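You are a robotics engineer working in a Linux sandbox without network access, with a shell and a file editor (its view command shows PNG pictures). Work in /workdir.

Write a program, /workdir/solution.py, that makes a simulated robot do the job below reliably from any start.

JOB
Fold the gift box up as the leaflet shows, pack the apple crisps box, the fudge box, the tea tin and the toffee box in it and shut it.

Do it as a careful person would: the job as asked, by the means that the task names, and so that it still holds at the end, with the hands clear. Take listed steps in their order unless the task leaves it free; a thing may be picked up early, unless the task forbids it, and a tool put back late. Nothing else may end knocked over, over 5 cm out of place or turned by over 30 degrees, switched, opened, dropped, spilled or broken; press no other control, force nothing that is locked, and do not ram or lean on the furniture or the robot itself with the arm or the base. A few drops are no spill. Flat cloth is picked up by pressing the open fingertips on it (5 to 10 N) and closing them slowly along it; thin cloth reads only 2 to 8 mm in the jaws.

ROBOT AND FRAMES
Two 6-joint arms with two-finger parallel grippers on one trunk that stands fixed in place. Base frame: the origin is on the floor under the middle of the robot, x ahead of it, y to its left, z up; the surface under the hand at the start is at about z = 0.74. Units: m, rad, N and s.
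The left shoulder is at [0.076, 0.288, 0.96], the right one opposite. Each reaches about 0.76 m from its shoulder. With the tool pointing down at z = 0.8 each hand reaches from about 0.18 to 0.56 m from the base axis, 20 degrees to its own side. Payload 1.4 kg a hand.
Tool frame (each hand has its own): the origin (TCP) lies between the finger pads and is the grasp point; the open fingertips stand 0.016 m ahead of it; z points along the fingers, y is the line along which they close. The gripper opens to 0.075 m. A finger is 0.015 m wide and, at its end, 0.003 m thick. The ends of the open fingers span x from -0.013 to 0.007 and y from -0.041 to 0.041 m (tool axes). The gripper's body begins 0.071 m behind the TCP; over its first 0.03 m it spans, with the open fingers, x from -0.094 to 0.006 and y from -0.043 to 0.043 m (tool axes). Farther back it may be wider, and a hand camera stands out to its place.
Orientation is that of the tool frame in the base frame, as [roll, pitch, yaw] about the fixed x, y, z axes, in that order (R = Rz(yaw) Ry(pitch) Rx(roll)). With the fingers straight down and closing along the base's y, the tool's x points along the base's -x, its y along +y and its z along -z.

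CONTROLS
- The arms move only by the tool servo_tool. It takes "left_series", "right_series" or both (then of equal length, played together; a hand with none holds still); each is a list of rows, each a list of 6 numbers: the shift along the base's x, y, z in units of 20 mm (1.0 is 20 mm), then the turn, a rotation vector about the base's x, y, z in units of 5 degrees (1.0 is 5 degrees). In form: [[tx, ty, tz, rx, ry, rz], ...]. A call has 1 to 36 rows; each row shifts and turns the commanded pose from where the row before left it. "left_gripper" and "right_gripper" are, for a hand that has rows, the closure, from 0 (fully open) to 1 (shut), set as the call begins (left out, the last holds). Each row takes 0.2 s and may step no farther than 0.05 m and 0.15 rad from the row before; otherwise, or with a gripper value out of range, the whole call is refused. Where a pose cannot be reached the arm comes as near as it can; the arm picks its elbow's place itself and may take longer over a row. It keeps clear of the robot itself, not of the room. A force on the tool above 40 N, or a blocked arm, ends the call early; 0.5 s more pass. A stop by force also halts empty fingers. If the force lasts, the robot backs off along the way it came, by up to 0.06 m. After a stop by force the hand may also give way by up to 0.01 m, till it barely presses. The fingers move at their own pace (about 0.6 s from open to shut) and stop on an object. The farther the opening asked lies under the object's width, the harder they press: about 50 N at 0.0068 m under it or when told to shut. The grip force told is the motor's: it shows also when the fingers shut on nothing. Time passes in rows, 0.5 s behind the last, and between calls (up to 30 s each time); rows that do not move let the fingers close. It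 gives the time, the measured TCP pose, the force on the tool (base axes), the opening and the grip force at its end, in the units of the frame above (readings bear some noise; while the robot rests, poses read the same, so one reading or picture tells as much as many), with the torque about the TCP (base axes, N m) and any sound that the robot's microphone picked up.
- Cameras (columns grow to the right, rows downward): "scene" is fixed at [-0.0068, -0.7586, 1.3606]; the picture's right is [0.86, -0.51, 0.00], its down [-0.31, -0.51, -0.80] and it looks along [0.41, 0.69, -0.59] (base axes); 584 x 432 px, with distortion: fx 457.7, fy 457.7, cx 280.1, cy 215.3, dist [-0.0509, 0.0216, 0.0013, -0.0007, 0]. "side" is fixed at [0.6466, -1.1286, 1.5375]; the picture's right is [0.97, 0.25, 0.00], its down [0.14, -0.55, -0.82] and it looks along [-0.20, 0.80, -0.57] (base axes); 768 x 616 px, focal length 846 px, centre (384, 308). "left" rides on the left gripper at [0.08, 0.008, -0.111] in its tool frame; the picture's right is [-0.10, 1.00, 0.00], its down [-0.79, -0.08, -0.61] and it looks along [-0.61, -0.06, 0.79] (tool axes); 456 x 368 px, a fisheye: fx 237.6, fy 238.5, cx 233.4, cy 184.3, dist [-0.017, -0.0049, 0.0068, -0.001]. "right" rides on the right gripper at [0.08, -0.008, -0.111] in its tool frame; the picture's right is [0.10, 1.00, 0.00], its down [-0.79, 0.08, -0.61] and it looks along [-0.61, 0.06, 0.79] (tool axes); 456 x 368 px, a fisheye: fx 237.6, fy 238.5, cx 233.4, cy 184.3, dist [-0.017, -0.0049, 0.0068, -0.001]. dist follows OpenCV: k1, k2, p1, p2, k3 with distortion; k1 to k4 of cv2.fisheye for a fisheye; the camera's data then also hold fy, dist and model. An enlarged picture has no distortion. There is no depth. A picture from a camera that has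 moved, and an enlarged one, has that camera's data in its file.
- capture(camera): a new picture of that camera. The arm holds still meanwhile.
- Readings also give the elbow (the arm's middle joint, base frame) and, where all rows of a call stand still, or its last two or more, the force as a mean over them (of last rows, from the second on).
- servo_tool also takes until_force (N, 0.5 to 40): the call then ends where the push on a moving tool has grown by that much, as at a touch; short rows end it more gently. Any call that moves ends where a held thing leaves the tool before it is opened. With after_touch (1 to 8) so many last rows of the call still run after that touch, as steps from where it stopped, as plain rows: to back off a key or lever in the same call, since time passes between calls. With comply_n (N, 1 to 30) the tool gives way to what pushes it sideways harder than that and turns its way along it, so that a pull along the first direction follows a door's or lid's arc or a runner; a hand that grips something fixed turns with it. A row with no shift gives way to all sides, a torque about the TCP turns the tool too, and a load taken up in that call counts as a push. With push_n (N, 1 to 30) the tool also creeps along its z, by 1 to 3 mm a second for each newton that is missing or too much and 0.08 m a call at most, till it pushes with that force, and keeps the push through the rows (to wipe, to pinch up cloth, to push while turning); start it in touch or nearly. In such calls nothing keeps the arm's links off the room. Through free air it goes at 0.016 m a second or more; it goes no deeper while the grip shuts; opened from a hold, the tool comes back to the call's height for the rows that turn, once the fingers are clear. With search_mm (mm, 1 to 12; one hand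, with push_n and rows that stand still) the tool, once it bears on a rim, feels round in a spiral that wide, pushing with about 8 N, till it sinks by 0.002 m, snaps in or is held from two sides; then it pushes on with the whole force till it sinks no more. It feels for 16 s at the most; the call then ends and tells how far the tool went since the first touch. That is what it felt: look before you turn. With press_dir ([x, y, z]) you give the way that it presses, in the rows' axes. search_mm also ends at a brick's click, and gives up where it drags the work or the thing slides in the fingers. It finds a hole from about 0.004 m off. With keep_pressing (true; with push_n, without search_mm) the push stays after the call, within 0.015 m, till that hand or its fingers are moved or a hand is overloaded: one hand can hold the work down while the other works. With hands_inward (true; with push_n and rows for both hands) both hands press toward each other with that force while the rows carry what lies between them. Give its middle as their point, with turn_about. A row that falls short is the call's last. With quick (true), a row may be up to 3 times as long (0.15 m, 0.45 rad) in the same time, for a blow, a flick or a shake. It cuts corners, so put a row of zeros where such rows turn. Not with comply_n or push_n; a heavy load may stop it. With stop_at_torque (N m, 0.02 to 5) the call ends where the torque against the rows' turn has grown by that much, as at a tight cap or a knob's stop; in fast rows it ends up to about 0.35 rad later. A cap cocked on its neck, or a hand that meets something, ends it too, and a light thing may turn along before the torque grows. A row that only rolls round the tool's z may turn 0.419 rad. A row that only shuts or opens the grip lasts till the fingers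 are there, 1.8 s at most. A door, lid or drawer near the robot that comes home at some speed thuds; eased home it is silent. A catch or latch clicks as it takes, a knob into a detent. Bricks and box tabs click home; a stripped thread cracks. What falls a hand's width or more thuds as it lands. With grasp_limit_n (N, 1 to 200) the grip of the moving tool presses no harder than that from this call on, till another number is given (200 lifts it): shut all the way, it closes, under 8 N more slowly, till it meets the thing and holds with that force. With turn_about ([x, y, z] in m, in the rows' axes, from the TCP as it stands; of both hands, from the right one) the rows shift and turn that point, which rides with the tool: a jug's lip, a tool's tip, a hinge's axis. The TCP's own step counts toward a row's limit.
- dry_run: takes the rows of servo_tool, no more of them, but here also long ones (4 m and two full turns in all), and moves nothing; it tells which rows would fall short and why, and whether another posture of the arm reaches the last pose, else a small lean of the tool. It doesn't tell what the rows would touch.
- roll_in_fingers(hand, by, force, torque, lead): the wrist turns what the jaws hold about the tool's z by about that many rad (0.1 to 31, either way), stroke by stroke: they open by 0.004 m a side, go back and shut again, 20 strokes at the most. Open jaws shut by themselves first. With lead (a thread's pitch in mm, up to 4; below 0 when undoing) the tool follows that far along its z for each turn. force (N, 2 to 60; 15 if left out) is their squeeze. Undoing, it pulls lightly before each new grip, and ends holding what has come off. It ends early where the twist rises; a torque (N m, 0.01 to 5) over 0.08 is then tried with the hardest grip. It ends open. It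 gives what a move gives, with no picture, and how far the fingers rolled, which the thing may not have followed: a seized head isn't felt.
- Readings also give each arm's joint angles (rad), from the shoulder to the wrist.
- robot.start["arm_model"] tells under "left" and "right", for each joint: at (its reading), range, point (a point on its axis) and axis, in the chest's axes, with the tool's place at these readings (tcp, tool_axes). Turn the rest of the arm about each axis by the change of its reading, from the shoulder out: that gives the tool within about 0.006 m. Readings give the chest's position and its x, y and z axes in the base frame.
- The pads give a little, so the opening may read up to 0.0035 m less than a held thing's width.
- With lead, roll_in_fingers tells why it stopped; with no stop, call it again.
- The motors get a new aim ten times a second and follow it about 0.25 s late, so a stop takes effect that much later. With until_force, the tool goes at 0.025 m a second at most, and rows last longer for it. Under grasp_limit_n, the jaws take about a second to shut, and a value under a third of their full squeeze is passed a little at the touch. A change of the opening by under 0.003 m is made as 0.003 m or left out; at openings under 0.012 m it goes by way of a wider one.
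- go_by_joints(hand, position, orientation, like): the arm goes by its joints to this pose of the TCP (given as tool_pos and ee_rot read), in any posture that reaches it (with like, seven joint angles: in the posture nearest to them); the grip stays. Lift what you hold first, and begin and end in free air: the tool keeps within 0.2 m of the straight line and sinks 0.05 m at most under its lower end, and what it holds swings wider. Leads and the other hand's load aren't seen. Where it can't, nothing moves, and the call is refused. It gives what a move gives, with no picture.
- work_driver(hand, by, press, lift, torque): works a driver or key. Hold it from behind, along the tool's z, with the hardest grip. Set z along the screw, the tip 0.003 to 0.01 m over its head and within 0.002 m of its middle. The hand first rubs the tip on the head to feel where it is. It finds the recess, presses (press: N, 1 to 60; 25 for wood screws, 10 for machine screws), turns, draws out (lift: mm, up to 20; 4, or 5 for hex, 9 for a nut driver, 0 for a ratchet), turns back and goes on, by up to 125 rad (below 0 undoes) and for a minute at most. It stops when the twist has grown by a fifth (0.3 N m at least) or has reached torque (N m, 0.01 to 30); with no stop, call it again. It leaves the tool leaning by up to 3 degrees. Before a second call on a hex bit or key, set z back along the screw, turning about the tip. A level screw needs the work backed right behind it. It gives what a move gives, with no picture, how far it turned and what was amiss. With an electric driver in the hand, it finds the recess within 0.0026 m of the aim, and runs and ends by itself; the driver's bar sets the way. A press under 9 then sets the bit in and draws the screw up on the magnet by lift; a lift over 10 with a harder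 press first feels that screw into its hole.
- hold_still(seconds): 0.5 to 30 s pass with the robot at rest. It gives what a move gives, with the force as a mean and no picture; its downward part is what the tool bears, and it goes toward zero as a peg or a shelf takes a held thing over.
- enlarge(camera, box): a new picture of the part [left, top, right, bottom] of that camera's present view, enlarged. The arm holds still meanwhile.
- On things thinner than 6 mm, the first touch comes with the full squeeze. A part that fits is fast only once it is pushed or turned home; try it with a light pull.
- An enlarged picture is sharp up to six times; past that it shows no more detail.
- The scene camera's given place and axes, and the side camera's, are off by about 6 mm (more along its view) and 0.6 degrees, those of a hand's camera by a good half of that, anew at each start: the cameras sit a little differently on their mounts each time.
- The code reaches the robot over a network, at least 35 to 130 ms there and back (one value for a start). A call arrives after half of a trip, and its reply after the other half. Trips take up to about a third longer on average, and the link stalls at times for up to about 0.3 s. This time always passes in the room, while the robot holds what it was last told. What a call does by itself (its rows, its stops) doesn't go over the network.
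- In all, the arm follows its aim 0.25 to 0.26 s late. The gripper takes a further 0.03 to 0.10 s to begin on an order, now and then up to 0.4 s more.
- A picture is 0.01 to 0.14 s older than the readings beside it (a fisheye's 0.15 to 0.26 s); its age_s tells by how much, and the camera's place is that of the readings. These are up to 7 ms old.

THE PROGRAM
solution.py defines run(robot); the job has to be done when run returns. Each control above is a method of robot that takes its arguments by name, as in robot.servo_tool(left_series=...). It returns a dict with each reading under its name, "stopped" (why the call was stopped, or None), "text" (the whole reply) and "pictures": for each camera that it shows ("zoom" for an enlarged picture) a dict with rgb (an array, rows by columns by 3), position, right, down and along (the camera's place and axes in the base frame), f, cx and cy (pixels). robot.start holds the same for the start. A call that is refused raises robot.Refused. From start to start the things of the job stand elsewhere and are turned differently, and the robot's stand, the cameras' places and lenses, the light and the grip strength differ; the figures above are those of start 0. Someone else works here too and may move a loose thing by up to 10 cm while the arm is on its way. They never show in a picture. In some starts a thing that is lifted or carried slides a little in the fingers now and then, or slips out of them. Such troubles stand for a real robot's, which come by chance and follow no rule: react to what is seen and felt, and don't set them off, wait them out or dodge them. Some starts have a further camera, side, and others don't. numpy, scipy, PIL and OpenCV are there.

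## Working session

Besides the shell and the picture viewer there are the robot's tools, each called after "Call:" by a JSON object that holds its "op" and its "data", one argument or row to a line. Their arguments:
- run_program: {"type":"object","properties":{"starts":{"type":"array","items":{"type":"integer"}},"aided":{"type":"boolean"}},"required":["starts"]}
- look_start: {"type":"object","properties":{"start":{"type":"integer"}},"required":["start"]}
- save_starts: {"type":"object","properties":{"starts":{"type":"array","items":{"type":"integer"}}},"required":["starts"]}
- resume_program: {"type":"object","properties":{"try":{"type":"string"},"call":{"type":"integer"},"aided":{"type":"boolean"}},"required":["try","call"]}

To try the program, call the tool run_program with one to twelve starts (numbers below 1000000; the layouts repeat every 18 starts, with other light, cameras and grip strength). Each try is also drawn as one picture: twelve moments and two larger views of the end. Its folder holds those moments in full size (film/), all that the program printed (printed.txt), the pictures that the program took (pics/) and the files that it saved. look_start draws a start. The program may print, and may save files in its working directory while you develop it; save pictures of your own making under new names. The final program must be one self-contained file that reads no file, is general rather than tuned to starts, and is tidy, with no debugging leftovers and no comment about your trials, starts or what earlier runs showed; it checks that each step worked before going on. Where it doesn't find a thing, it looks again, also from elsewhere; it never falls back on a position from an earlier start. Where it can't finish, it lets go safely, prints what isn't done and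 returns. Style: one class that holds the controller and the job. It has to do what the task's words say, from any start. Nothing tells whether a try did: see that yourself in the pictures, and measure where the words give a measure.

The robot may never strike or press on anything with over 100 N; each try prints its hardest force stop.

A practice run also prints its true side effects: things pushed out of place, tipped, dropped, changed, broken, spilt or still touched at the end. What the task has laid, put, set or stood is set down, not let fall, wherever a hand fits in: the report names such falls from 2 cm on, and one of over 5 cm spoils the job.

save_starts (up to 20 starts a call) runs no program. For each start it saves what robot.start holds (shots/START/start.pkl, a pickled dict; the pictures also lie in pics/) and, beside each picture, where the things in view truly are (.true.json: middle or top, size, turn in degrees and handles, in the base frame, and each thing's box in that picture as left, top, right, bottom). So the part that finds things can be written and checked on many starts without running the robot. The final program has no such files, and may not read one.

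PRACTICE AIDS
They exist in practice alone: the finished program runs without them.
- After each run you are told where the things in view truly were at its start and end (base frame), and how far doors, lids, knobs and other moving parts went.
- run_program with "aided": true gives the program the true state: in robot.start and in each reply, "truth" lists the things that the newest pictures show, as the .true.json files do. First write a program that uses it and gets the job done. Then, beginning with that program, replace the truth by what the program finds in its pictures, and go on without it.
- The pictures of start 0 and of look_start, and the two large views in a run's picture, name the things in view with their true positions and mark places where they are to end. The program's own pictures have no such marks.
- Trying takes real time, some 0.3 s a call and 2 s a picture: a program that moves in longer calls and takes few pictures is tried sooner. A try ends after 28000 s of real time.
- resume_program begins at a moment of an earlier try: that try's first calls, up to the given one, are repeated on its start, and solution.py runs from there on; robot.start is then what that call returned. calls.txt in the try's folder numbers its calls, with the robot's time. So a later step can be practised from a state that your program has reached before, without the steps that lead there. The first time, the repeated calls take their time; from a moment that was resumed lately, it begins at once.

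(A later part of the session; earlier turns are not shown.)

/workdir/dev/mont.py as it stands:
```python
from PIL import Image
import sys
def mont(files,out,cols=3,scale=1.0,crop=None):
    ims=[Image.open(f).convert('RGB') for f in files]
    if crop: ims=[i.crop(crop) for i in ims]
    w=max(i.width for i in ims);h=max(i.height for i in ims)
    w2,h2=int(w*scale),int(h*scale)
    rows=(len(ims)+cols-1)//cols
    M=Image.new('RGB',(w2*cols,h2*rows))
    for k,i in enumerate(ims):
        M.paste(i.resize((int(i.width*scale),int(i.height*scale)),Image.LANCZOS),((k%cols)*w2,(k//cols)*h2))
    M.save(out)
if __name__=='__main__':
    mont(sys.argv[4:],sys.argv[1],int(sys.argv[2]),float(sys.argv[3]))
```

```bash
cd /workdir; for s in 14 0 7 8 9; do echo "=== $s"; sed -n '/== pack_items/,$p' runs/092_start$s/printed.txt | cut -c1-230 | head -16; done; sed -n '/== pack_items/,$p' runs/090_start1/printed.txt | cut -c1-230 | head -16
```

```text
=== 14
== pack_items  call 640  t=1045
  [644] fit l n 682 398 4 -1.6 moved -1 -3 -1.1 lid=-0(0) | err -0.3 3.2 1.4 lwt=80 lbe=90 rwt=81 low=90 liw=99 row=90
  [652] fit r n 586 400 10 -0.5 moved 2 7 1.1 lid=1(0) | err -2.5 -3.3 0.3 lwt=80 lbe=90 low=90 liw=99 lfe=90 bw=90
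  [659] wings: llw=93 rlw=93 lwt=80 rwt=81 lfe=90 rfe=90 liw=99 riw=98 low=90 row=90 | err -3 1 -0.2 tilt 0 gaps 2.1 2.1
  [665] fit r n 262 433 2 -0.2 moved -2 2 -0.2 lid=50(0) | err -0.5 -1.3 0.0 llw=93 lwt=80 lfe=90 liw=99 low=90 lbe=90 fw=89 lid=49 tf=-5 bw=91
  [672] propped: lfe=90 lwt=80 llw=88 liw=99 low=90 lbe=90 rlw=88 lid=48 fw=89 | err 1 -3 0.0 tilt 0 gaps 0.0 64.0
  !! call 676 servo_tool stopped in row 3 (right hand): the held thing left the tool; the commanded pose is now the measured one []
  [680] flap: lfe=90 llw=88 lwt=94 rlw=88 tf=117 low=90 liw=86 rwt=81 lid=53 lbe=90 | err 3 -2 0.0 tilt 0 gaps 0.0 37.4
  [684] carried: tf=110 rlw=89 rwt=81 rfe=90 lid=76 riw=98 fw=90 row=90 lwt=94 lfe=90 | err 3 -1 0.0 tilt 0 gaps 0.0 36.4
  [689] shut: lwt=94 lfe=90 low=90 rwt=81 llw=89 liw=85 lid=91 rfe=90 rlw=89 lbe=90 | err 3 -1 0.0 tilt 0 gaps 0.0 59.8
  [693] fit r n 440 435 3 -0.3 moved 3 1 -0.1 lid=88(0) | err -0.1 -2.0 0.1 rwt=81 row=90 riw=98 rlw=89 rfe=90 rbe=90 lid=91 tf=89 fw=89 bw=91
== shut_lid  call 694  t=1137
=== 0
== pack_items  call 672  t=1109
  [676] fit l n 431 396 -10 -4.9 moved -1 3 -0.2 lid=1(0) | err -0.4 -2.0 -0.2 lwt=84 lbe=90 low=90 liw=96 rwt=82 row=90
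  [684] fit r n 547 396 -10 -4.4 moved -0 -0 0.4 lid=0(0) | err 0.1 -1.5 -0.6 lwt=84 lbe=90 low=90 liw=96 lfe=90 bw=90
  [691] wings: llw=93 rlw=93 lwt=84 rwt=82 lfe=90 rfe=90 liw=96 low=90 riw=98 row=90 | err -1 -4 -0.1 tilt 0 gaps 2.0 2.0
  [697] fit r n 258 433 -4 0.7 moved -2 -4 0.7 lid=50(0) | err 1.5 -0.2 -0.8 llw=93 lwt=84 lfe=90 liw=96 low=90 lbe=90 fw=90 lid=49 tf=-5 bw=91
  [704] propped: lfe=90 lwt=84 llw=88 liw=96 low=90 tf=4 lbe=90 fw=90 rlw=88 lid=48 | err 5 -0 -1.8 tilt 0 gaps 0.0 63.6
  !! call 709 servo_tool stopped in row 2 (right hand): the held thing left the tool; the commanded pose is now the measured one []
  !! call 711 servo_tool stopped in row 3 (right hand): the held thing left the tool; the commanded pose is now the measured one []
  [713] flap: lfe=90 llw=88 lwt=89 rlw=88 tf=108 liw=91 low=90 rwt=82 lid=52 lbe=90 | err 10 1 -0.8 tilt 0 gaps 0.0 37.2
  [717] carried: tf=102 rlw=88 rwt=82 lid=62 llw=88 rfe=90 lwt=89 lfe=90 fw=91 riw=98 | err 21 7 0.2 tilt 0 gaps 0.0 38.0
  [722] shut: tf=49 llw=88 lwt=89 lfe=90 low=90 rlw=88 liw=90 rwt=82 lid=66 rfe=90 | err 18 5 -0.8 tilt 0 gaps 0.0 60.0
  [726] fit r n 217 449 -1 1.2 moved 16 3 0.5 lid=67(0) | err 1.6 1.0 -1.3 rwt=82 rlw=88 row=90 rfe=90 riw=98 rbe=90 lid=66 tf=49 fw=91 bw=91
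  [732] fit r n 221 462 0 1.8 moved 14 1 0.5 lid=70(0) | err 0.8 1.9 -0.8 rwt=82 rlw=88 row=90 rfe=90 riw=98 rbe=90 lid=69 tf=50 fw=91 bw=91
  [738] fit r n 229 470 3 1.9 moved 8 3 0.2 lid=70(0) | err 0.8 0.1 -1.0 rwt=82 rlw=88 row=90 rfe=90 riw=98 rbe=90 lid=69 tf=49 fw=91 bw=91
Traceback (most recent call last):
  File "solution.py", line 1619, in go
=== 7
== pack_items  call 688  t=1089
  [692] fit l n 621 398 -11 -0.0 moved -1 -4 -0.8 lid=-0(0) | err -0.8 4.5 0.1 lwt=80 lbe=90 rwt=82 low=90 liw=99 row=90
  [700] fit r n 498 402 -3 0.1 moved 4 8 0.1 lid=1(0) | err -4.9 -3.1 -0.1 lwt=80 lbe=90 low=90 liw=99 lfe=90 bw=90
  [706] wings: llw=93 rlw=95 lwt=80 rwt=82 rfe=90 lfe=90 liw=99 riw=97 low=90 row=90 | err -2 -4 0.1 tilt 0 gaps 2.2 2.2
  [712] fit r n 256 432 -2 1.2 moved -3 -2 1.2 lid=51(0) | err 1.2 -1.1 -1.1 llw=93 lwt=80 lfe=90 liw=99 low=90 lbe=90 lid=50 fw=89 tf=-10 bw=91
  [719] propped: lfe=90 llw=88 lwt=80 liw=99 low=90 tf=4 lbe=90 fw=90 rlw=88 lid=50 | err 8 -2 -0.1 tilt 0 gaps 0.0 64.0
  [726] flap: lfe=90 lwt=95 llw=107 low=90 liw=86 tf=33 rfe=90 rwt=82 rlw=89 fw=90 | err 8 -2 -0.1 tilt 0 gaps 0.0 37.8
  [730] carried: rfe=90 tf=44 fw=90 rwt=82 rlw=89 riw=97 lwt=95 row=90 lid=86 lfe=90 | err 16 -1 2.9 tilt 0 gaps 0.0 37.8
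  [735] shut: tf=20 lwt=95 llw=88 lfe=90 low=90 liw=86 rlw=88 lid=68 rwt=82 rfe=90 | err 17 -1 2.9 tilt 0 gaps 0.0 59.7
  [739] fit r n 228 447 -2 5.1 moved 15 1 4.0 lid=69(0) | err 1.8 -1.8 -1.1 rwt=82 rlw=88 rfe=90 row=90 riw=97 rbe=90 tf=20 lid=68 fw=90 bw=91
  [745] fit r n 231 456 -1 5.6 moved 9 1 0.5 lid=70(0) | err 0.1 -1.9 -0.6 rwt=82 rlw=88 row=90 rfe=90 riw=97 rbe=90 lid=68 tf=19 fw=90 bw=91
  [751] fit r n 243 462 0 6.1 moved 6 1 0.4 lid=70(0) | err 0.5 -1.6 -0.0 rwt=82 rlw=88 row=90 rfe=90 riw=97 rbe=90 lid=68 tf=19 fw=90 bw=91
Traceback (most recent call last):
  File "solution.py", line 1619, in go
    getattr(s, name)(*args)
    ~~~~~~~~~~~~~~~~^^^^^^^
=== 8
== pack_items  call 674  t=1092
  [678] fit l n 612 380 -6 1.3 moved -1 -5 -0.8 lid=-0(0) | err -0.4 5.3 0.9 lwt=81 rwt=82 lbe=90 low=90 liw=98 rfe=90
  [686] fit r n 599 381 1 2.4 moved 1 7 1.2 lid=1(0) | err -1.9 -1.6 -0.3 lwt=81 lbe=90 low=90 liw=98 lfe=90 bw=90
  [693] wings: llw=94 rlw=92 lwt=81 rwt=82 rfe=90 lfe=90 liw=98 riw=97 row=90 low=90 | err -3 -5 0.1 tilt 0 gaps 2.1 2.1
  [699] fit r n 232 431 -6 -0.0 moved -4 -6 -0.0 lid=50(0) | err 1.7 1.3 0.1 llw=94 lwt=81 lfe=90 liw=98 low=90 lbe=90 fw=89 lid=50 tf=-6 bw=91
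  [706] propped: lfe=90 llw=88 lwt=81 liw=98 low=90 tf=4 lbe=90 fw=90 rlw=88 lid=49 | err 4 0 -0.9 tilt 0 gaps 0.0 63.7
  [713] flap: lfe=90 lwt=93 llw=106 low=90 liw=88 tf=34 rfe=90 rwt=82 rlw=89 fw=90 | err 4 0 -0.9 tilt 0 gaps 0.0 37.4
  [717] carried: rfe=90 tf=44 rwt=82 fw=90 rlw=89 riw=97 lwt=92 row=90 lfe=90 lid=87 | err 10 -1 1.1 tilt 0 gaps 0.0 37.4
  [722] shut: tf=21 lwt=92 llw=88 lfe=90 low=90 liw=88 rlw=88 rwt=82 lid=68 lbe=90 | err 10 -1 1.1 tilt 0 gaps 0.0 59.5
  [726] fit r n 221 439 -8 1.5 moved 9 -2 1.5 lid=69(0) | err 1.1 1.8 -0.4 rwt=82 rlw=88 row=90 rfe=90 riw=97 rbe=90 lid=68 tf=21 fw=90 bw=91
  [732] fit r n 220 445 -9 1.6 moved 6 -1 0.1 lid=70(0) | err 0.5 2.6 -0.5 rwt=82 rlw=88 row=90 rfe=90 riw=97 rbe=90 lid=68 tf=21 fw=90 bw=91
  [738] fit r n 218 453 -9 2.5 moved 8 0 0.9 lid=70(0) | err 0.2 3.2 -0.4 rwt=82 rlw=88 row=90 rfe=90 riw=97 rbe=90 lid=69 tf=21 fw=90 bw=91
Traceback (most recent call last):
  File "solution.py", line 1619, in go
    getattr(s, name)(*args)
    ~~~~~~~~~~~~~~~~^^^^^^^
=== 9
== pack_items  call 659  t=1108
  [663] fit l n 661 396 -16 -1.5 moved -3 -3 -0.8 lid=-0(0) | err 0.3 4.2 0.5 lwt=82 lbe=90 low=90 rwt=82 liw=97 rfe=90
  [671] fit r n 416 404 -11 -0.5 moved 7 6 1.1 lid=2(0) | err -6.8 -1.6 -0.5 lwt=82 lbe=90 low=90 liw=97 lfe=90 bw=90
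  [677] wings: llw=95 rlw=93 rwt=82 lwt=82 rfe=90 lfe=90 riw=98 row=90 liw=97 low=90 | err -3 -5 -1.0 tilt 0 gaps 2.1 2.1
  [683] fit r n 254 431 -5 0.2 moved -4 -5 0.2 lid=51(0) | err 0.7 0.1 -1.2 llw=95 lwt=82 lfe=90 liw=97 low=90 lbe=90 lid=51 fw=90 tf=-8 bw=91
  [690] propped: lfe=90 lwt=82 llw=88 liw=97 low=90 tf=4 lbe=90 fw=90 rlw=88 lid=49 | err 4 -1 -1.2 tilt 0 gaps 0.0 64.0
  [697] flap: lfe=90 llw=92 lwt=91 liw=88 low=90 rlw=88 tf=96 rwt=82 lid=58 lbe=90 | err 5 -1 -1.2 tilt 0 gaps 0.0 36.7
  [701] carried: rfe=90 tf=68 rwt=82 rlw=89 fw=91 riw=98 row=90 lwt=91 lid=84 lfe=90 | err 8 0 -0.2 tilt 0 gaps 0.0 36.3
  [706] shut: tf=42 lwt=91 llw=88 lfe=90 rlw=88 low=90 liw=88 rwt=82 lid=68 rfe=90 | err 9 0 -0.2 tilt 0 gaps 0.0 60.5
  [710] fit r n 226 438 -4 0.5 moved 7 1 0.4 lid=68(1) | err 1.3 -1.0 -0.5 rwt=82 rlw=88 row=90 rfe=90 riw=98 rbe=90 lid=68 tf=42 fw=91 bw=91
  [716] fit r n 216 449 -6 1.5 moved 11 -2 1.0 lid=70(0) | err 0.6 1.7 -0.5 rwt=82 rlw=88 row=90 rfe=90 riw=98 rbe=90 lid=69 tf=42 fw=91 bw=91
  [722] fit r n 214 460 -5 1.8 moved 11 1 0.2 lid=71(1) | err 0.5 1.6 -0.8 rwt=82 rlw=89 row=90 rfe=90 riw=98 rbe=90 lid=69 tf=42 fw=91 bw=91
Traceback (most recent call last):
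  File "solution.py", line 1619, in go
    getattr(s, name)(*args)
    ~~~~~~~~~~~~~~~~^^^^^^^
== pack_items  call 744  t=1143
  [748] fit l n 472 412 -9 -4.3 moved 7 -4 0.5 lid=1(0) | err -7.7 5.0 -1.2 lwt=81 lbe=90 rwt=82 low=90 liw=99 row=90
  [756] fit r n 450 406 -2 -5.2 moved -7 7 -0.9 lid=1(0) | err -1.1 -2.2 -1.3 lwt=81 lbe=90 low=90 liw=99 lfe=90 bw=90
  [761] wings: llw=91 rlw=95 lwt=81 rwt=82 lfe=90 rfe=90 liw=99 riw=97 low=90 row=90 | err -2 1 1.5 tilt 0 gaps 2.1 2.0
  [767] fit r n 268 431 3 1.7 moved -4 3 1.7 lid=51(0) | err 1.5 -0.3 -0.3 llw=91 lwt=81 lfe=90 liw=99 low=90 lbe=90 fw=90 lid=50 tf=-6 bw=91
  [774] propped: lfe=90 llw=88 lwt=82 liw=99 low=90 lbe=90 rlw=88 lid=48 fw=90 | err 2 -1 -1.3 tilt 0 gaps 0.0 64.0
  [781] flap: lfe=90 llw=88 lwt=94 rlw=88 tf=118 low=90 liw=86 rwt=82 lid=54 rfe=90 | err 2 -1 -1.3 tilt 0 gaps 0.0 36.8
  [785] carried: rlw=89 rwt=82 rfe=90 tf=115 riw=97 lid=76 row=90 fw=89 lwt=94 lfe=90 | err 2 -1 -1.3 tilt 0 gaps 0.0 36.8
  [790] shut: lwt=94 lfe=90 rwt=82 low=90 llw=89 liw=86 lid=91 rfe=90 rlw=89 lbe=90 | err 2 -1 -1.3 tilt 0 gaps 0.0 60.3
  [794] fit r n 434 433 4 1.4 moved 2 1 -0.3 lid=87(0) | err 1.0 -2.5 -1.0 rwt=82 row=90 riw=97 rlw=89 rfe=90 rbe=90 lid=91 bw=91 tf=89 fw=89
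== shut_lid  call 795  t=1230
```

```bash
cd /workdir; python3 dev/mont.py /tmp/m.png 4 0.52 runs/092_start14/peek_659.jpg runs/092_start14/peek_672.jpg runs/092_start14/peek_680.jpg runs/092_start14/peek_684.jpg runs/092_start7/peek_706.jpg runs/092_start7/peek_719.jpg runs/092_start7/peek_726.jpg runs/092_start7/peek_735.jpg runs/092_start0/peek_704.jpg runs/092_start0/peek_713.jpg runs/092_start0/peek_717.jpg runs/092_start0/peek_722.jpg; python3 dev/rd3.py 092_start7 713 735; echo; python3 dev/rd3.py 092_start14 666 689
```

```text
713 l tip [-29.1  91.4  86.2] palm [-111.4   88.6   98.3] lean -77 -8 F [-0. -0.  3.] gap 2.2 50N 
713 r tip [-39.  -56.7 195.7] palm [-38.9 -92.1 271. ] lean -0 -21 F [3. 1. 1.] gap 64.0 0N 
714 l tip [-29.1  91.4  86.2] palm [-111.4   88.6   98.3] lean -77 -8 F [0. 0. 1.] gap 2.2 51N 
714 r tip [-36.3 -57.2 183.8] palm [-35.9 -93.2 258.8] lean 0 -21 F [-1. -1. 10.] gap 64.0 1N 
715 l tip [-34.2  91.5  83.4] palm [-116.4   88.5   96.1] lean -77 -8 F [ 0. -0.  1.] gap 10.3 0N 
715 r tip [-37.1 -57.5 173.9] palm [-35.6 -93.  249.2] lean 1 -21 F [-2.  1.  4.] gap 64.0 1N 
716 l tip [-64.5 161.9  99.8] palm [-146.7  160.2  112.2] lean -77 -5 F [-1. -0.  1.] gap 10.3 0N 
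716 r tip [-45.2 -55.8 173.6] palm [-44.3 -91.2 248.9] lean 1 -21 F [-1. -1.  4.] gap 64.0 0N 
717 l tip [-53.8 146.5 106.2] palm [-85.6 208.7 151.4] lean -18 54 F [-2. -1. -1.] gap 0.0 36N 
717 r tip [-45.7 -55.7 173.5] palm [-44.6 -91.1 248.8] lean 1 -21 F [-2.  0.  4.] gap 64.3 0N 
718 l tip [-53.1  91.3  63.2] palm [-84.6 153.3 108.9] lean -18 54 F [ 1.  0. 11.] gap 0.0 37N 
718 r tip [-45.9 -55.7 173.1] palm [-44.7 -91.1 248.4] lean 1 -21 F [-1. -1.  4.] gap 64.0 0N 
720 l tip [-53.3  91.4  62.5] palm [-84.9 153.2 108.4] lean -18 53 F [ 1. -1.  9.] gap 0.0 37N 
720 r tip [-59.1 -56.2 129. ] palm [-57.5 -91.8 204.2] lean 1 -21 F [ 1. -0. 11.] gap 64.3 2N 
721 l tip [-53.2  91.5  62.1] palm [-84.9 153.2 108.1] lean -18 53 F [ 2. -1. 10.] gap 0.0 36N 
721 r tip [-56.8 -56.1 126.3] palm [-53.6 -91.4 201.6] lean 2 -21 F [-4. -1. 13.] gap 60.5 1N 
722 l tip [-52.9  91.3  61.4] palm [-84.6 152.9 107.5] lean -18 53 F [ 0. -1. 10.] gap 0.0 36N 
722 r tip [-54.8 -55.8 118.7] palm [-59.6 -91.9 193.5] lean -3 -22 F [-2. -0. 14.] gap 54.8 1N 
723 l tip [-52.9  91.3  61.4] palm [-84.6 152.9 107.5] lean -18 53 F [ 0.  1. 11.] gap 0.0 36N 
723 r tip [-64.7 -60.7  91.3] palm [-74.1 -94.6 166.7] lean -7 -20 F [0. 2. 4.] gap 48.9 0N 
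724 l tip [-53.   91.3  61.4] palm [-84.7 152.9 107.5] lean -18 53 F [-1. -1. 10.] gap 0.0 36N 
724 r tip [-65.6 -61.7  81.9] palm [-80.6 -95.1 156.6] lean -11 -20 F [-0.  2.  2.] gap 42.9 0N 
725 l tip [-53.   91.3  61.4] palm [-84.7 152.9 107.5] lean -18 53 F [-0.  0. 10.] gap 0.0 37N 
725 r tip [-65.3 -62.2  79.2] palm [-85.2 -95.7 152.7] lean -14 -20 F [-1.  1.  1.] gap 37.8 0N 
727 l tip [-52.9  91.3  61.4] palm [-84.6 152.9 107.5] lean -18 53 F [ 0. -0. 12.] gap 0.0 37N 
727 r tip [-62.6 -62.7  83.2] palm [-83.6 -96.3 156.4] lean -15 -20 F [-3.  0.  1.] gap 37.8 0N 
728 l tip [-56.8 146.1 103.3] palm [-84.7 209.9 148.8] lean -16 54 F [ 3. -1. -2.] gap 0.0 36N 
728 r tip [-72.4 -60.3  83.4] palm [-95.7 -92.4 156.6] lean -17 -19 F [-2. -1.  1.] gap 37.8 0N 
729 l tip [-56.3 147.1 103.7] palm [-84.4 210.8 149.2] lean -16 54 F [ 1. -0. -1.] gap 0.0 37N 
729 r tip [-66.4 -61.6  65.7] palm [-114.6  -92.7  126. ] lean -36 -22 F [-3. -1.  6.] gap 37.8 0N 
731 l tip [-56.3 147.1 103.7] palm [-84.4 210.8 149.2] lean -16 54 F [ 0. -1. -0.] gap 0.0 37N 
731 r tip [-74.9 -62.3  65.5] palm [-102.7  -93.5  137.5] lean -20 -19 F [-1. -1.  1.] gap 37.8 0N 
732 l tip [-56.3 147.1 103.7] palm [-84.4 210.8 149.2] lean -16 54 F [ 1. -0. -1.] gap 0.0 37N 
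732 r tip [-81.7 -60.2  70.7] palm [-92.  -92.9 146.5] lean -7 -19 F [-3. -3.  1.] gap 59.9 1N 
733 l tip [-57.1 147.2 103.8] palm [-85.4 210.9 149.3] lean -16 54 F [-0. -0. -1.] gap 0.0 37N 
733 r tip [-83.6 -60.   63.3] palm [-95.  -92.6 139. ] lean -8 -19 F [-3. -2. 17.] gap 59.7 0N 
734 l tip [-57.1 147.2 103.8] palm [-85.4 210.9 149.3] lean -16 54 F [-0. -0. -1.] gap 0.0 37N 
734 r tip [-77.2 -54.9 135.6] palm [-89.8 -88.8 210.5] lean -9 -20 F [-1.  0. -2.] gap 59.7 0N 

666 l tip [-28.1  88.   83.1] palm [-110.2   85.2   96.2] lean -77 -8 F [-1.  0.  3.] gap 2.1 57N 
666 r tip [-36.  -55.2 200.9] palm [-37.2 -92.  275.5] lean -1 -22 F [-2. -3. -1.] gap 64.0 0N 
667 l tip [-28.1  88.   83. ] palm [-110.2   85.2   96.1] lean -77 -8 F [-0. -0.  3.] gap 2.1 57N 
667 r tip [-24.  -55.5 173.1] palm [-26.2 -92.  247.8] lean -2 -22 F [-2. -1.  1.] gap 64.0 0N 
668 l tip [-30.1  91.2  83.4] palm [-112.3   89.3   96.1] lean -77 -5 F [-1. -0.  0.] gap 10.1 0N 
668 r tip [-23.7 -55.5 173.2] palm [-26.1 -92.  247.9] lean -2 -22 F [-1. -1.  1.] gap 64.0 0N 
669 l tip [-54.9 162.7  99.3] palm [-137.1  160.9  111.8] lean -77 -5 F [ 0. -1.  2.] gap 10.1 0N 
669 r tip [-24.7 -53.6 173.1] palm [-27.1 -90.1 247.8] lean -2 -22 F [ 1. -1.  2.] gap 64.0 0N 
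670 l tip [-43.9 146.6 105.5] palm [-75.5 208.9 150.9] lean -18 54 F [ 1. -1. -0.] gap 0.0 43N 
670 r tip [-24.7 -53.6 172.9] palm [-27.1 -90.  247.7] lean -2 -22 F [-0. -1.  1.] gap 64.0 0N 
671 l tip [-42.1  91.9  64.1] palm [-74.  153.9 109.6] lean -18 54 F [-1. -0. 11.] gap 0.0 43N 
671 r tip [-24.8 -53.7 172.7] palm [-26.9 -90.1 247.5] lean -2 -22 F [-1. -1.  1.] gap 64.0 0N 
673 l tip [-42.7  91.2  63.5] palm [-74.4 153.2 109.2] lean -18 54 F [ 0. -1.  9.] gap 0.0 43N 
673 r tip [-35.4 -55.2 132.6] palm [-38.8 -91.6 207.4] lean -2 -22 F [ 1. -1.  8.] gap 64.0 0N 
674 l tip [-42.5  91.3  63.3] palm [-74.3 153.2 109. ] lean -18 54 F [-0. -1.  9.] gap 0.0 43N 
674 r tip [-39.4 -55.5 120.7] palm [-39.1 -91.2 195.8] lean 0 -21 F [-1. -0.  8.] gap 60.2 1N 
675 l tip [-42.5  91.3  63.2] palm [-74.3 153.2 108.9] lean -18 54 F [ 1. -1.  9.] gap 0.0 43N 
675 r tip [-37.1 -54.7 117.3] palm [-44.8 -91.  191.8] lean -5 -22 F [2. 0. 9.] gap 55.3 1N 
676 l tip [-43.2  88.2  67.2] palm [-75.  151.  111.5] lean -18 55 F [ 0.  0. -1.] gap 0.0 43N 
676 r tip [-34.2 -54.8 119.3] palm [-51.6 -91.4 192. ] lean -12 -23 F [-1. -0.  3.] gap 48.6 3N 
677 l tip [-44.6  90.4  62.4] palm [-76.4 151.9 108.5] lean -18 53 F [ 1.  0. 11.] gap 0.0 43N 
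677 r tip [-35.9 -55.3 114.9] palm [-53.1 -91.2 188. ] lean -12 -22 F [-0. -1. 11.] gap 48.6 3N 
678 l tip [-44.6  90.4  62.4] palm [-76.4 151.9 108.5] lean -18 53 F [ 2. -1. 10.] gap 0.0 43N 
678 r tip [-30.7 -55.2 111.3] palm [-55.5 -90.7 182.3] lean -18 -22 F [-2. -2.  9.] gap 42.7 2N 
679 l tip [-44.6  90.4  62.4] palm [-76.4 151.9 108.5] lean -18 53 F [ 1. -0. 11.] gap 0.0 43N 
679 r tip [-27.1 -55.5 109.9] palm [-57.5 -91.1 178.6] lean -22 -23 F [-1. -1.  9.] gap 37.4 5N 
681 l tip [-44.6  90.4  62.4] palm [-76.4 151.9 108.5] lean -18 53 F [ 0. -1. 11.] gap 0.0 43N 
681 r tip [-27.1 -54.2 110.7] palm [-57.8 -90.1 179.3] lean -22 -23 F [-1. -1.  6.] gap 37.4 5N 
682 l tip [-48.5 147.4  98. ] palm [-79.7 208.5 145.1] lean -18 52 F [ 3. -1. -2.] gap 0.0 43N 
682 r tip [-26.9 -55.2 110. ] palm [-57.5 -91.4 178.4] lean -22 -23 F [-2. -1.  5.] gap 37.4 4N 
683 l tip [-48.5 147.3  97.9] palm [-79.6 208.4 145. ] lean -18 52 F [ 1. -0. -1.] gap 0.0 43N 
683 r tip [-41.  -56.7  76.2] palm [-89.5 -92.5 133.6] lean -37 -27 F [-3. -0.  8.] gap 36.4 0N 
685 l tip [-48.5 147.3  98. ] palm [-79.6 208.4 145.1] lean -18 52 F [-0. -0. -1.] gap 0.0 44N 
685 r tip [-43.8 -56.4  76.6] palm [-74.  -91.8 145.6] lean -22 -23 F [-2. -1.  3.] gap 36.7 0N 
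686 l tip [-48.5 147.4  98. ] palm [-79.6 208.5 145.1] lean -18 52 F [ 0. -0. -1.] gap 0.0 44N 
686 r tip [-52.9 -58.1  77.3] palm [-65.3 -92.9 151.9] lean -9 -21 F [-0. -1.  2.] gap 59.8 1N 
687 l tip [-48.4 147.4  98.1] palm [-79.5 208.5 145.2] lean -18 52 F [ 0. -1. -1.] gap 0.0 44N 
687 r tip [-56.  -58.8  58.4] palm [-68.3 -93.4 133. ] lean -9 -21 F [ 1.  0. 10.] gap 59.8 1N 
688 l tip [-48.4 147.4  98.1] palm [-79.5 208.5 145.2] lean -18 52 F [ 1. -1. -1.] gap 0.0 44N 
688 r tip [-55.7 -56.8 135.5] palm [-68.2 -92.1 209.9] lean -9 -21 F [-4. -3. -2.] gap 59.8 0N 
```

View /tmp/m.png

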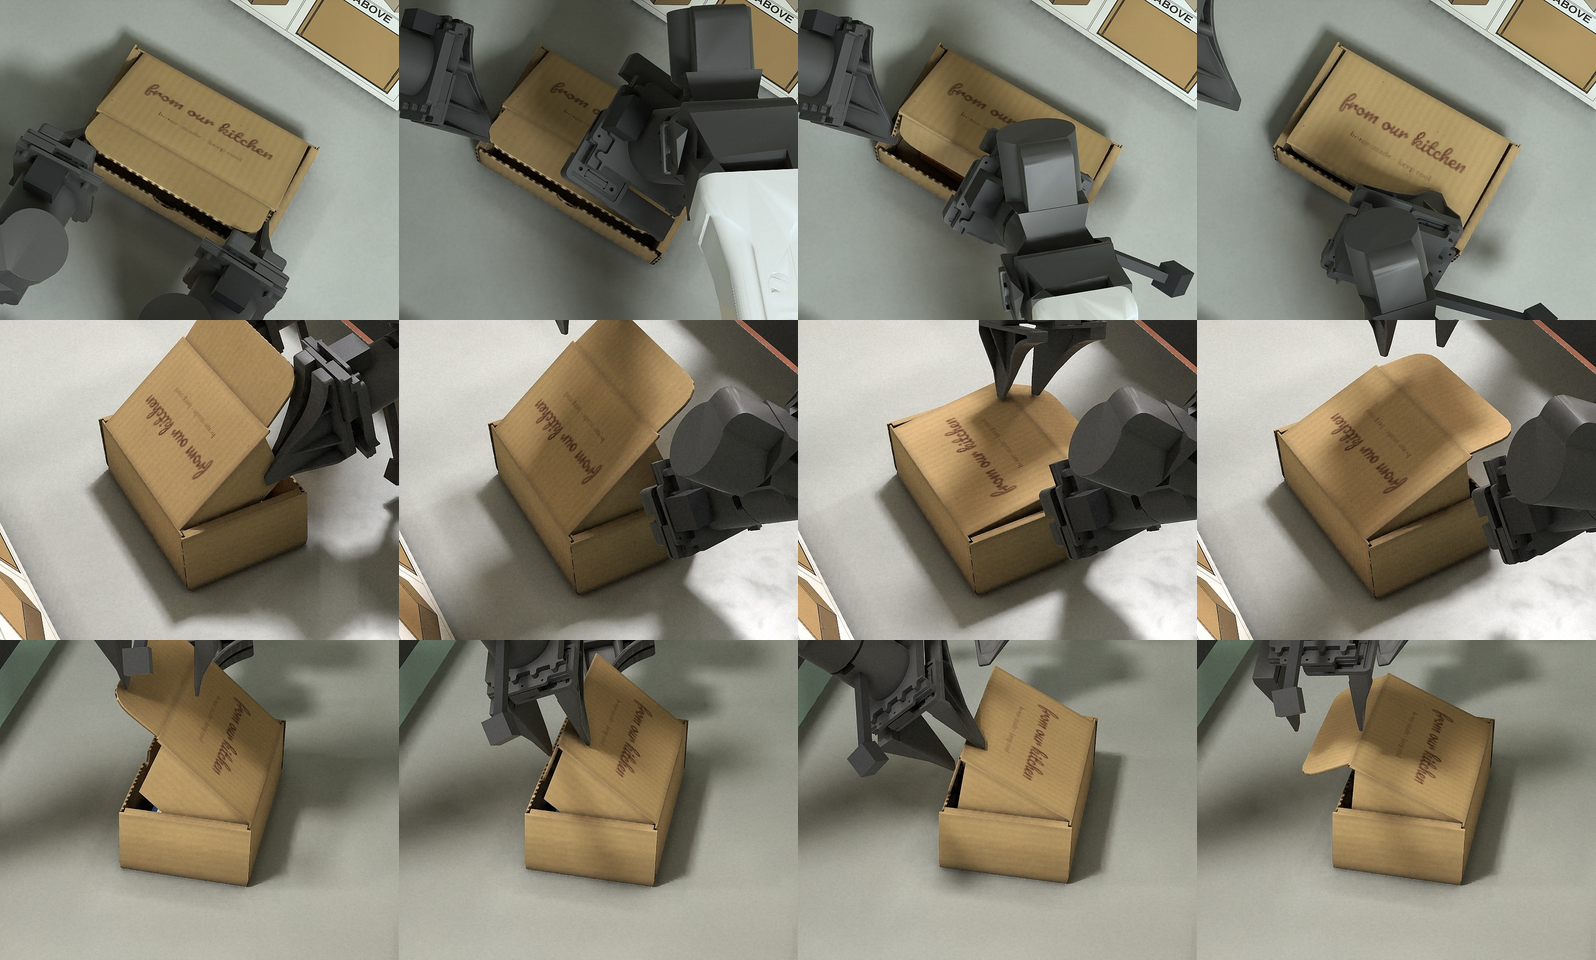

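```bash
cd /workdir; cut -c1-200 runs/092_start4/printed.txt | head -50; echo; cut -c1-200 runs/092_start3/printed.txt | tail -32
```

```text
  adjust 25 [420.9 -57.9  34.5] [2.1 1.5 1.5 0.5 1.9 1.1 0.7 1.5 0.8 2.5 1.  2.  2.1 1.6 1.  0.7 1.1 1.2
 2.3 1.8 1.8 1.5 0.9 1.3 1.3]
  [80] sight apple crisps box misfit 0.012 [379. 222.   7.] true [0.384, 0.227, 0.755] -172.0 0 gaps 75.0 75.0
  [80] sight fudge box misfit 0.016 [621. 290.  -4.] true [0.627, 0.295, 0.753] 179.0 0 gaps 75.0 75.0
  [80] sight tea tin misfit 0.038 [ 505. -409.  160.] true [0.51, -0.407, 0.756] 159.0 0 gaps 75.0 75.0
  [80] sight toffee box misfit 0.027 [ 723. -205.   42.] true [0.73, -0.201, 0.752] 44.0 0 gaps 75.0 75.0
  [81] surveyed:  | err 0 0 -0.0 tilt 0 gaps 75.0 75.0
== survey  call 81  t=121
  [84] sight apple crisps box misfit 0.018 [377. 224.   8.] true [0.384, 0.227, 0.755] -172.0 0 gaps 75.0 75.0
  [87] sight apple crisps box misfit 0.014 [377. 225.   8.] true [0.384, 0.227, 0.755] -172.0 0 gaps 75.0 75.0
  [96] sight apple crisps box misfit 0.025 [377. 228.   8.] true [0.384, 0.229, 0.755] -172.0 0 gaps 75.0 75.0
  [99] sight apple crisps box misfit 0.023 [377. 228.   8.] true [0.384, 0.229, 0.755] -172.0 0 gaps 75.0 75.0
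  [108] sight apple crisps box misfit 0.024 [377. 231.   8.] true [0.383, 0.232, 0.755] -172.0 0 gaps 75.0 75.0
  [111] sight apple crisps box misfit 0.025 [376. 230.   8.] true [0.383, 0.232, 0.755] -172.0 0 gaps 75.0 75.0
  [120] sight apple crisps box misfit 0.022 [376. 232.   8.] true [0.383, 0.234, 0.755] -173.0 0 gaps 75.0 75.0
  [123] sight apple crisps box misfit 0.024 [376. 233.   8.] true [0.383, 0.234, 0.755] -173.0 0 gaps 75.0 75.0
  [132] sight apple crisps box misfit 0.022 [377. 236.   8.] true [0.383, 0.238, 0.755] -172.0 0 gaps 75.0 75.0
  [135] sight apple crisps box misfit 0.024 [376. 236.   8.] true [0.383, 0.238, 0.755] -172.0 0 gaps 75.0 75.0
  [144] sight apple crisps box misfit 0.023 [376. 238.   7.] true [0.383, 0.24, 0.755] -173.0 0 gaps 75.0 75.0
  [147] sight apple crisps box misfit 0.024 [376. 239.   8.] true [0.383, 0.24, 0.755] -173.0 0 gaps 75.0 75.0
Traceback (most recent call last):
  File "solution.py", line 1619, in go
    getattr(s, name)(*args)
    ~~~~~~~~~~~~~~~~^^^^^^^
  File "solution.py", line 804, in clear_table
    self.park(name)
    ~~~~~~~~~^^^^^^
  File "solution.py", line 777, in park
    offset, tool = self.pick(hand, name)
                   ~~~~~~~~~^^^^^^^^^^^^
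  File "solution.py", line 766, in pick
    raise RuntimeError('the %s could not be picked up' % name)
RuntimeError: the apple crisps box could not be picked up

  [154] failed:  | err 0 0 -0.0 tilt 0 gaps 75.0 75.0

  [80] sight apple crisps box misfit 0.027 [644. 278. 137.] true [0.638, 0.273, 0.755] -42.0 0 gaps 75.0 75.0
  [80] sight fudge box misfit 0.010 [514. 109.  17.] true [0.512, 0.107, 0.753] 18.0 0 gaps 75.0 75.0
  [80] sight tea tin misfit 0.059 [ 646. -386.  171.] true [0.645, -0.379, 0.756] 169.0 0 gaps 75.0 75.0
  [80] sight toffee box misfit 0.049 [ 625. -560.   84.] true [0.626, -0.567, 0.752] 85.0 0 gaps 75.0 75.0
  [81] surveyed:  | err 0 0 0.0 tilt 0 gaps 75.0 75.0
== survey  call 81  t=124
  [84] sight apple crisps box misfit 0.023 [643. 275. -42.] true [0.638, 0.273, 0.755] -42.0 0 gaps 75.0 75.0
  [87] sight apple crisps box misfit 0.014 [643. 275. -43.] true [0.638, 0.273, 0.755] -42.0 0 gaps 75.0 75.0
  [94] sight apple crisps box misfit 0.011 [643. 273. 137.] true [0.637, 0.271, 0.755] -42.0 0 gaps 42.5 75.0
  [102] sight apple crisps box misfit 0.019 [351. 440. 127.] true [0.351, 0.433, 0.755] 126.0 0 gaps 75.0 75.0
  [105] sight fudge box misfit 0.016 [515. 109.  19.] true [0.512, 0.107, 0.753] 18.0 0 gaps 75.0 75.0
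  [108] sight fudge box misfit 0.013 [515. 111.  18.] true [0.512, 0.107, 0.753] 18.0 0 gaps 75.0 75.0
  [115] sight fudge box misfit 0.021 [514. 110.  20.] true [0.512, 0.106, 0.753] 18.0 0 gaps 40.9 75.0
  [122] sight fudge box misfit 0.018 [454. 471. 124.] true [0.452, 0.465, 0.753] -56.0 0 gaps 74.7 75.0
  [126] sight toffee box misfit 0.011 [ 629. -574.   85.] true [0.626, -0.567, 0.752] 85.0 0 gaps 74.7 75.0
  [129] sight toffee box misfit 0.009 [ 717. -532.   84.] true [0.711, -0.524, 0.752] 85.0 0 gaps 74.7 75.0
  [132] sight toffee box misfit 0.010 [ 718. -532.   85.] true [0.711, -0.524, 0.752] 85.0 0 gaps 74.7 75.0
  [140] sight toffee box misfit 0.039 [ 759. -537.   74.] true [0.752, -0.532, 0.752] 75.0 0 gaps 74.7 75.0

    self.park(name)
    ~~~~~~~~~^^^^^^
  File "solution.py", line 777, in park
    offset, tool = self.pick(hand, name)
                   ~~~~~~~~~^^^^^^^^^^^^
  File "solution.py", line 745, in pick
    self.approach(hand, backed(self.grasp(hand, name)[0], 45 if near else 120), FULL_GAP, height=45)
                               ~~~~~~~~~~^^^^^^^^^^^^
  File "solution.py", line 738, in grasp
    raise RuntimeError('the %s is out of reach' % name)
RuntimeError: the toffee box is out of reach

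  [141] failed:  | err 0 0 0.0 tilt 0 gaps 74.7 75.0
```

```bash
cd /workdir; cut -c1-200 runs/092_start16/printed.txt | sed -n '/== clear_table/,$p' | head -70
```

```text
== clear_table  call 159  t=264
  [164] fit r n 162 244 52 21.5 moved 0 -0 0.3  | err -0.0 0.1 -0.3 
  [168] ear up: rbe=48 | err -0 1 -0.3 tilt 0 gaps 0.0 44.2
  [171] ear over: rbe=172 | err -0 1 -0.3 tilt 0 gaps 0.0 43.7
  [175] ear free: rbe=86 | err -0 1 -0.3 tilt 0 gaps 0.0 43.7
  [178] fit r n 204 245 52 21.5 moved 1 -0 -0.0  | err -0.6 1.2 -0.2 rbe=86
  [188] fit r n 233 229 4 0.4 moved 0 4 0.4  | err 0.0 0.4 -0.1 rbe=89
  [194] fit l n 177 230 5 0.2 moved 0 1 -0.2  | err -0.3 0.9 0.1 rbe=78
  [198] ear up: lbe=53 rbe=78 | err -0 -0 0.1 tilt 0 gaps 45.2 0.0
  [201] ear over: lbe=172 rbe=78 | err -0 -0 0.1 tilt 0 gaps 45.0 0.0
  [205] ear free: lbe=93 | err -0 -0 0.1 tilt 0 gaps 45.0 0.0
  [208] fit l n 206 230 5 0.3 moved 0 0 0.1  | err -0.6 -0.3 -0.0 lbe=93 rbe=75
== back_ears  call 215  t=388
  [218] fit l n 230 229 6 0.4 moved -1 1 0.1  | err 0.9 -1.6 -0.1 lbe=90 rbe=75
  [225] stroke: lbe=89 bw=66 | err -9 -4 0.5 tilt 0 gaps 2.0 0.0
  [228] fit r n 145 398 -15 -13.6 moved -6 -5 0.6 back=66(0) | err -2.2 1.5 -0.1 lbe=89 bw=66 rbe=75
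  [237] stroke: rbe=92 bw=92 lbe=89 | err -6 -2 1.5 tilt 0 gaps 26.0 2.0
  [244] fit r n 194 401 -12 -13.3 moved -4 -2 0.9 back=45(0) | err -1.0 1.1 -0.4 rbe=91 bw=45 lbe=89
== back_wall  call 245  t=442
  [248] fit r n 158 399 -13 -13.5 moved -2 -1 -0.2  | err 0.7 2.3 -0.3 rbe=91 bw=45 lbe=89
  [253] pried: fw=3 rbe=91 bw=44 lbe=89 | err -1 4 -0.3 tilt 0 gaps 26.0 15.5
  [258] fit r n 146 396 -10 -14.2 moved -3 3 -0.8 front=2(1) | err 1.3 -0.2 0.5 fw=3 rbe=91 bw=44 lbe=89
  [261] fit r n 138 396 -11 -14.1 moved -0 -2 0.1 front=2(2) | err 1.4 1.6 0.4 fw=3 rbe=91 bw=44 lbe=89
  [266] pried: fw=4 rbe=91 bw=43 lbe=89 | err -3 5 -0.6 tilt 0 gaps 26.0 10.5
  [271] fit r n 147 392 -8 -14.7 moved -4 4 -0.6 front=4(1) | err 1.1 0.0 -0.1 fw=4 rbe=91 bw=43 lbe=89
  [274] fit r n 134 392 -9 -14.6 moved -0 -2 0.0 front=3(2) | err 1.2 1.7 -0.1 fw=4 rbe=91 bw=43 lbe=89
  [280] pried: fw=50 rbe=91 bw=43 lbe=89 | err -1 3 -0.1 tilt 0 gaps 26.0 58.7
  [285] fit r n 145 391 -7 -14.8 moved -2 2 -0.2 front=21(1) | err 0.7 0.2 0.1 fw=21 rbe=91 bw=43 lbe=89
  [294] pinched: fw=7 rbe=91 bw=40 lbe=89 | err 3 0 0.1 tilt 7 gaps 26.0 0.0
  [298] fit r n 138 392 -9 -14.8 moved 1 -2 0.1 front=14(2) | err 1.3 2.4 0.0 fw=15 rbe=91 bw=38 lbe=89
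  [305] pried: fw=63 rbe=91 bw=38 lbe=89 | err -1 2 0.0 tilt 0 gaps 26.0 56.3
  [310] fit r n 135 390 -8 -15.0 moved -2 2 -0.3 front=30(1) | err 1.1 0.7 0.3 fw=30 rbe=91 bw=38 lbe=89
  !! call 318 servo_tool stopped in row 3 (right hand): the force on the tool passed its limit at 40 N (the readings are from after the stop); the commanded pose is now the measured one []
  [321] pinched: fw=28 rbe=91 bw=40 lbe=89 | err 38 6 0.3 tilt 0 gaps 26.0 21.7
  [325] fit r n 144 371 -28 -12.3 moved -20 -20 2.8 front=30(1) | err 0.0 1.8 0.5 fw=31 rbe=91 bw=44 lbe=89
  [332] pried: fw=114 rbe=91 bw=44 lbe=89 | err 0 3 0.5 tilt 0 gaps 26.0 15.5
  [337] fit r n 130 370 -26 -12.3 moved -0 2 -0.1 front=58(1) | err 0.2 1.0 0.6 fw=58 rbe=91 bw=44 lbe=89
  [347] pinched: fw=23 rbe=91 bw=43 lbe=88 | err 22 1 0.6 tilt 0 gaps 26.0 27.0
  [355] fit rsl n 298 370 -59 -11.7 moved -1 -33 0.7 front=63(1) | err -25.8 2.5 0.9 fw=55 rbe=91 bw=42 lbe=88
  [362] pried: fw=134 rbe=91 bw=42 lbe=88 | err -31 3 0.9 tilt 0 gaps 26.0 10.0
  [367] fit r n 110 344 -57 -10.6 moved -25 1 1.0 front=64(1) | err -2.3 1.0 -0.1 fw=67 rbe=91 bw=42 lbe=88
  !! call 375 servo_tool stopped in row 2 (right hand): the held thing left the tool; the commanded pose is now the measured one []
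  [378] pinched: fw=96 rbe=91 bw=41 lbe=88 | err -11 -1 -3.1 tilt 0 gaps 26.0 2.0
  !! call 382 servo_tool stopped in row 13 (right hand): the force on the tool passed its limit at 47 N (the readings are from after the stop); the commanded pose is now the measured one []
  [384] overfolded: fw=145 rfe=-26 bw=41 rbe=91 lbe=88 lfe=-26 | err 5 -2 -2.1 tilt 0 gaps 0.0 28.0
  [387] front wall: bw=41 fw=85 lbe=88 rbe=91 lfe=-32 rfe=-32 | err 5 -2 -2.1 tilt 0 gaps 0.0 28.0
== front_wall  call 388  t=693
  [397] fit rsl n 206 334 -55 -13.6 moved 1 0 -3.0  | err 6.3 -5.3 -0.1 lfe=-32 lbe=68 fw=85 rfe=-32 bw=29
  !! call 398 servo_tool None ["right hand out of reach, approached as far as the arm can: row 2 (row 2: the arm would meet the robot's body; short by 0.005 m and 0.017 rad)"]
  !! call 399 servo_tool stopped in row 14 (right hand): the arm was blocked; the commanded pose is now the measured one []
  [403] tucked: rfe=-33 lfe=-32 fw=93 lbe=67 bw=35 | err 5 -5 -2.1 tilt 0 gaps 0.0 2.5
  [411] fit rsl n 262 334 -56 -16.3 moved 0 -2 -2.7  | err 5.1 -3.6 0.6 lfe=-32 lbe=67 fw=85 rfe=-33 bw=35
  !! call 412 servo_tool stopped in row 4 (right hand): the arm was blocked (arm near the robot's body); the commanded pose is now the measured one ["right hand out of reach, approached as far as the 
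  [417] tucked: rfe=95 lfe=-32 lbe=67 fw=80 bw=36 | err 6 -4 0.6 tilt 0 gaps 0.0 0.0
  [421] fit r n 125 335 -65 -16.9 moved 1 -9 -0.6  | err 4.6 5.0 0.1 lfe=-32 lbe=67 fw=86 bw=36 rfe=56
  !! call 422 servo_tool stopped in row 3 (right hand): the arm was blocked (arm near the robot's body); the commanded pose is now the measured one ["right hand out of reach, approached as far as the 
  !! call 424 servo_tool None ["right hand out of reach, approached as far as the arm can: row 2 (row 2: the arm would meet the robot's body; short by 0.014 m and 0.105 rad)"]
  !! call 425 servo_tool None ["right hand out of reach, approached as far as the arm can: row 2 (row 2: the arm would meet the robot's body; short by 0.004 m and 0.087 rad)"]
  !! call 426 servo_tool None ["right hand out of reach, approached as far as the arm can: row 2 (row 2: the arm would meet the robot's body; short by 0.011 m and 0.017 rad)"]
  [427] tucked: lfe=-32 lbe=68 fw=86 rfe=56 bw=36 | err 5 4 0.1 tilt 0 gaps 0.0 0.0
Traceback (most recent call last):
  File "solution.py", line 1619, in go
    getattr(s, name)(*args)
    ~~~~~~~~~~~~~~~~^^^^^^^
  File "solution.py", line 1077, in front_ears
    self.tuck_front_ear(hand)
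    ~~~~~~~~~~~~~~~~~~~^^^^^^
  File "solution.py", line 1070, in tuck_front_ear
    raise RuntimeError('a front ear could not be folded in')
RuntimeError: a front ear could not be folded in
```

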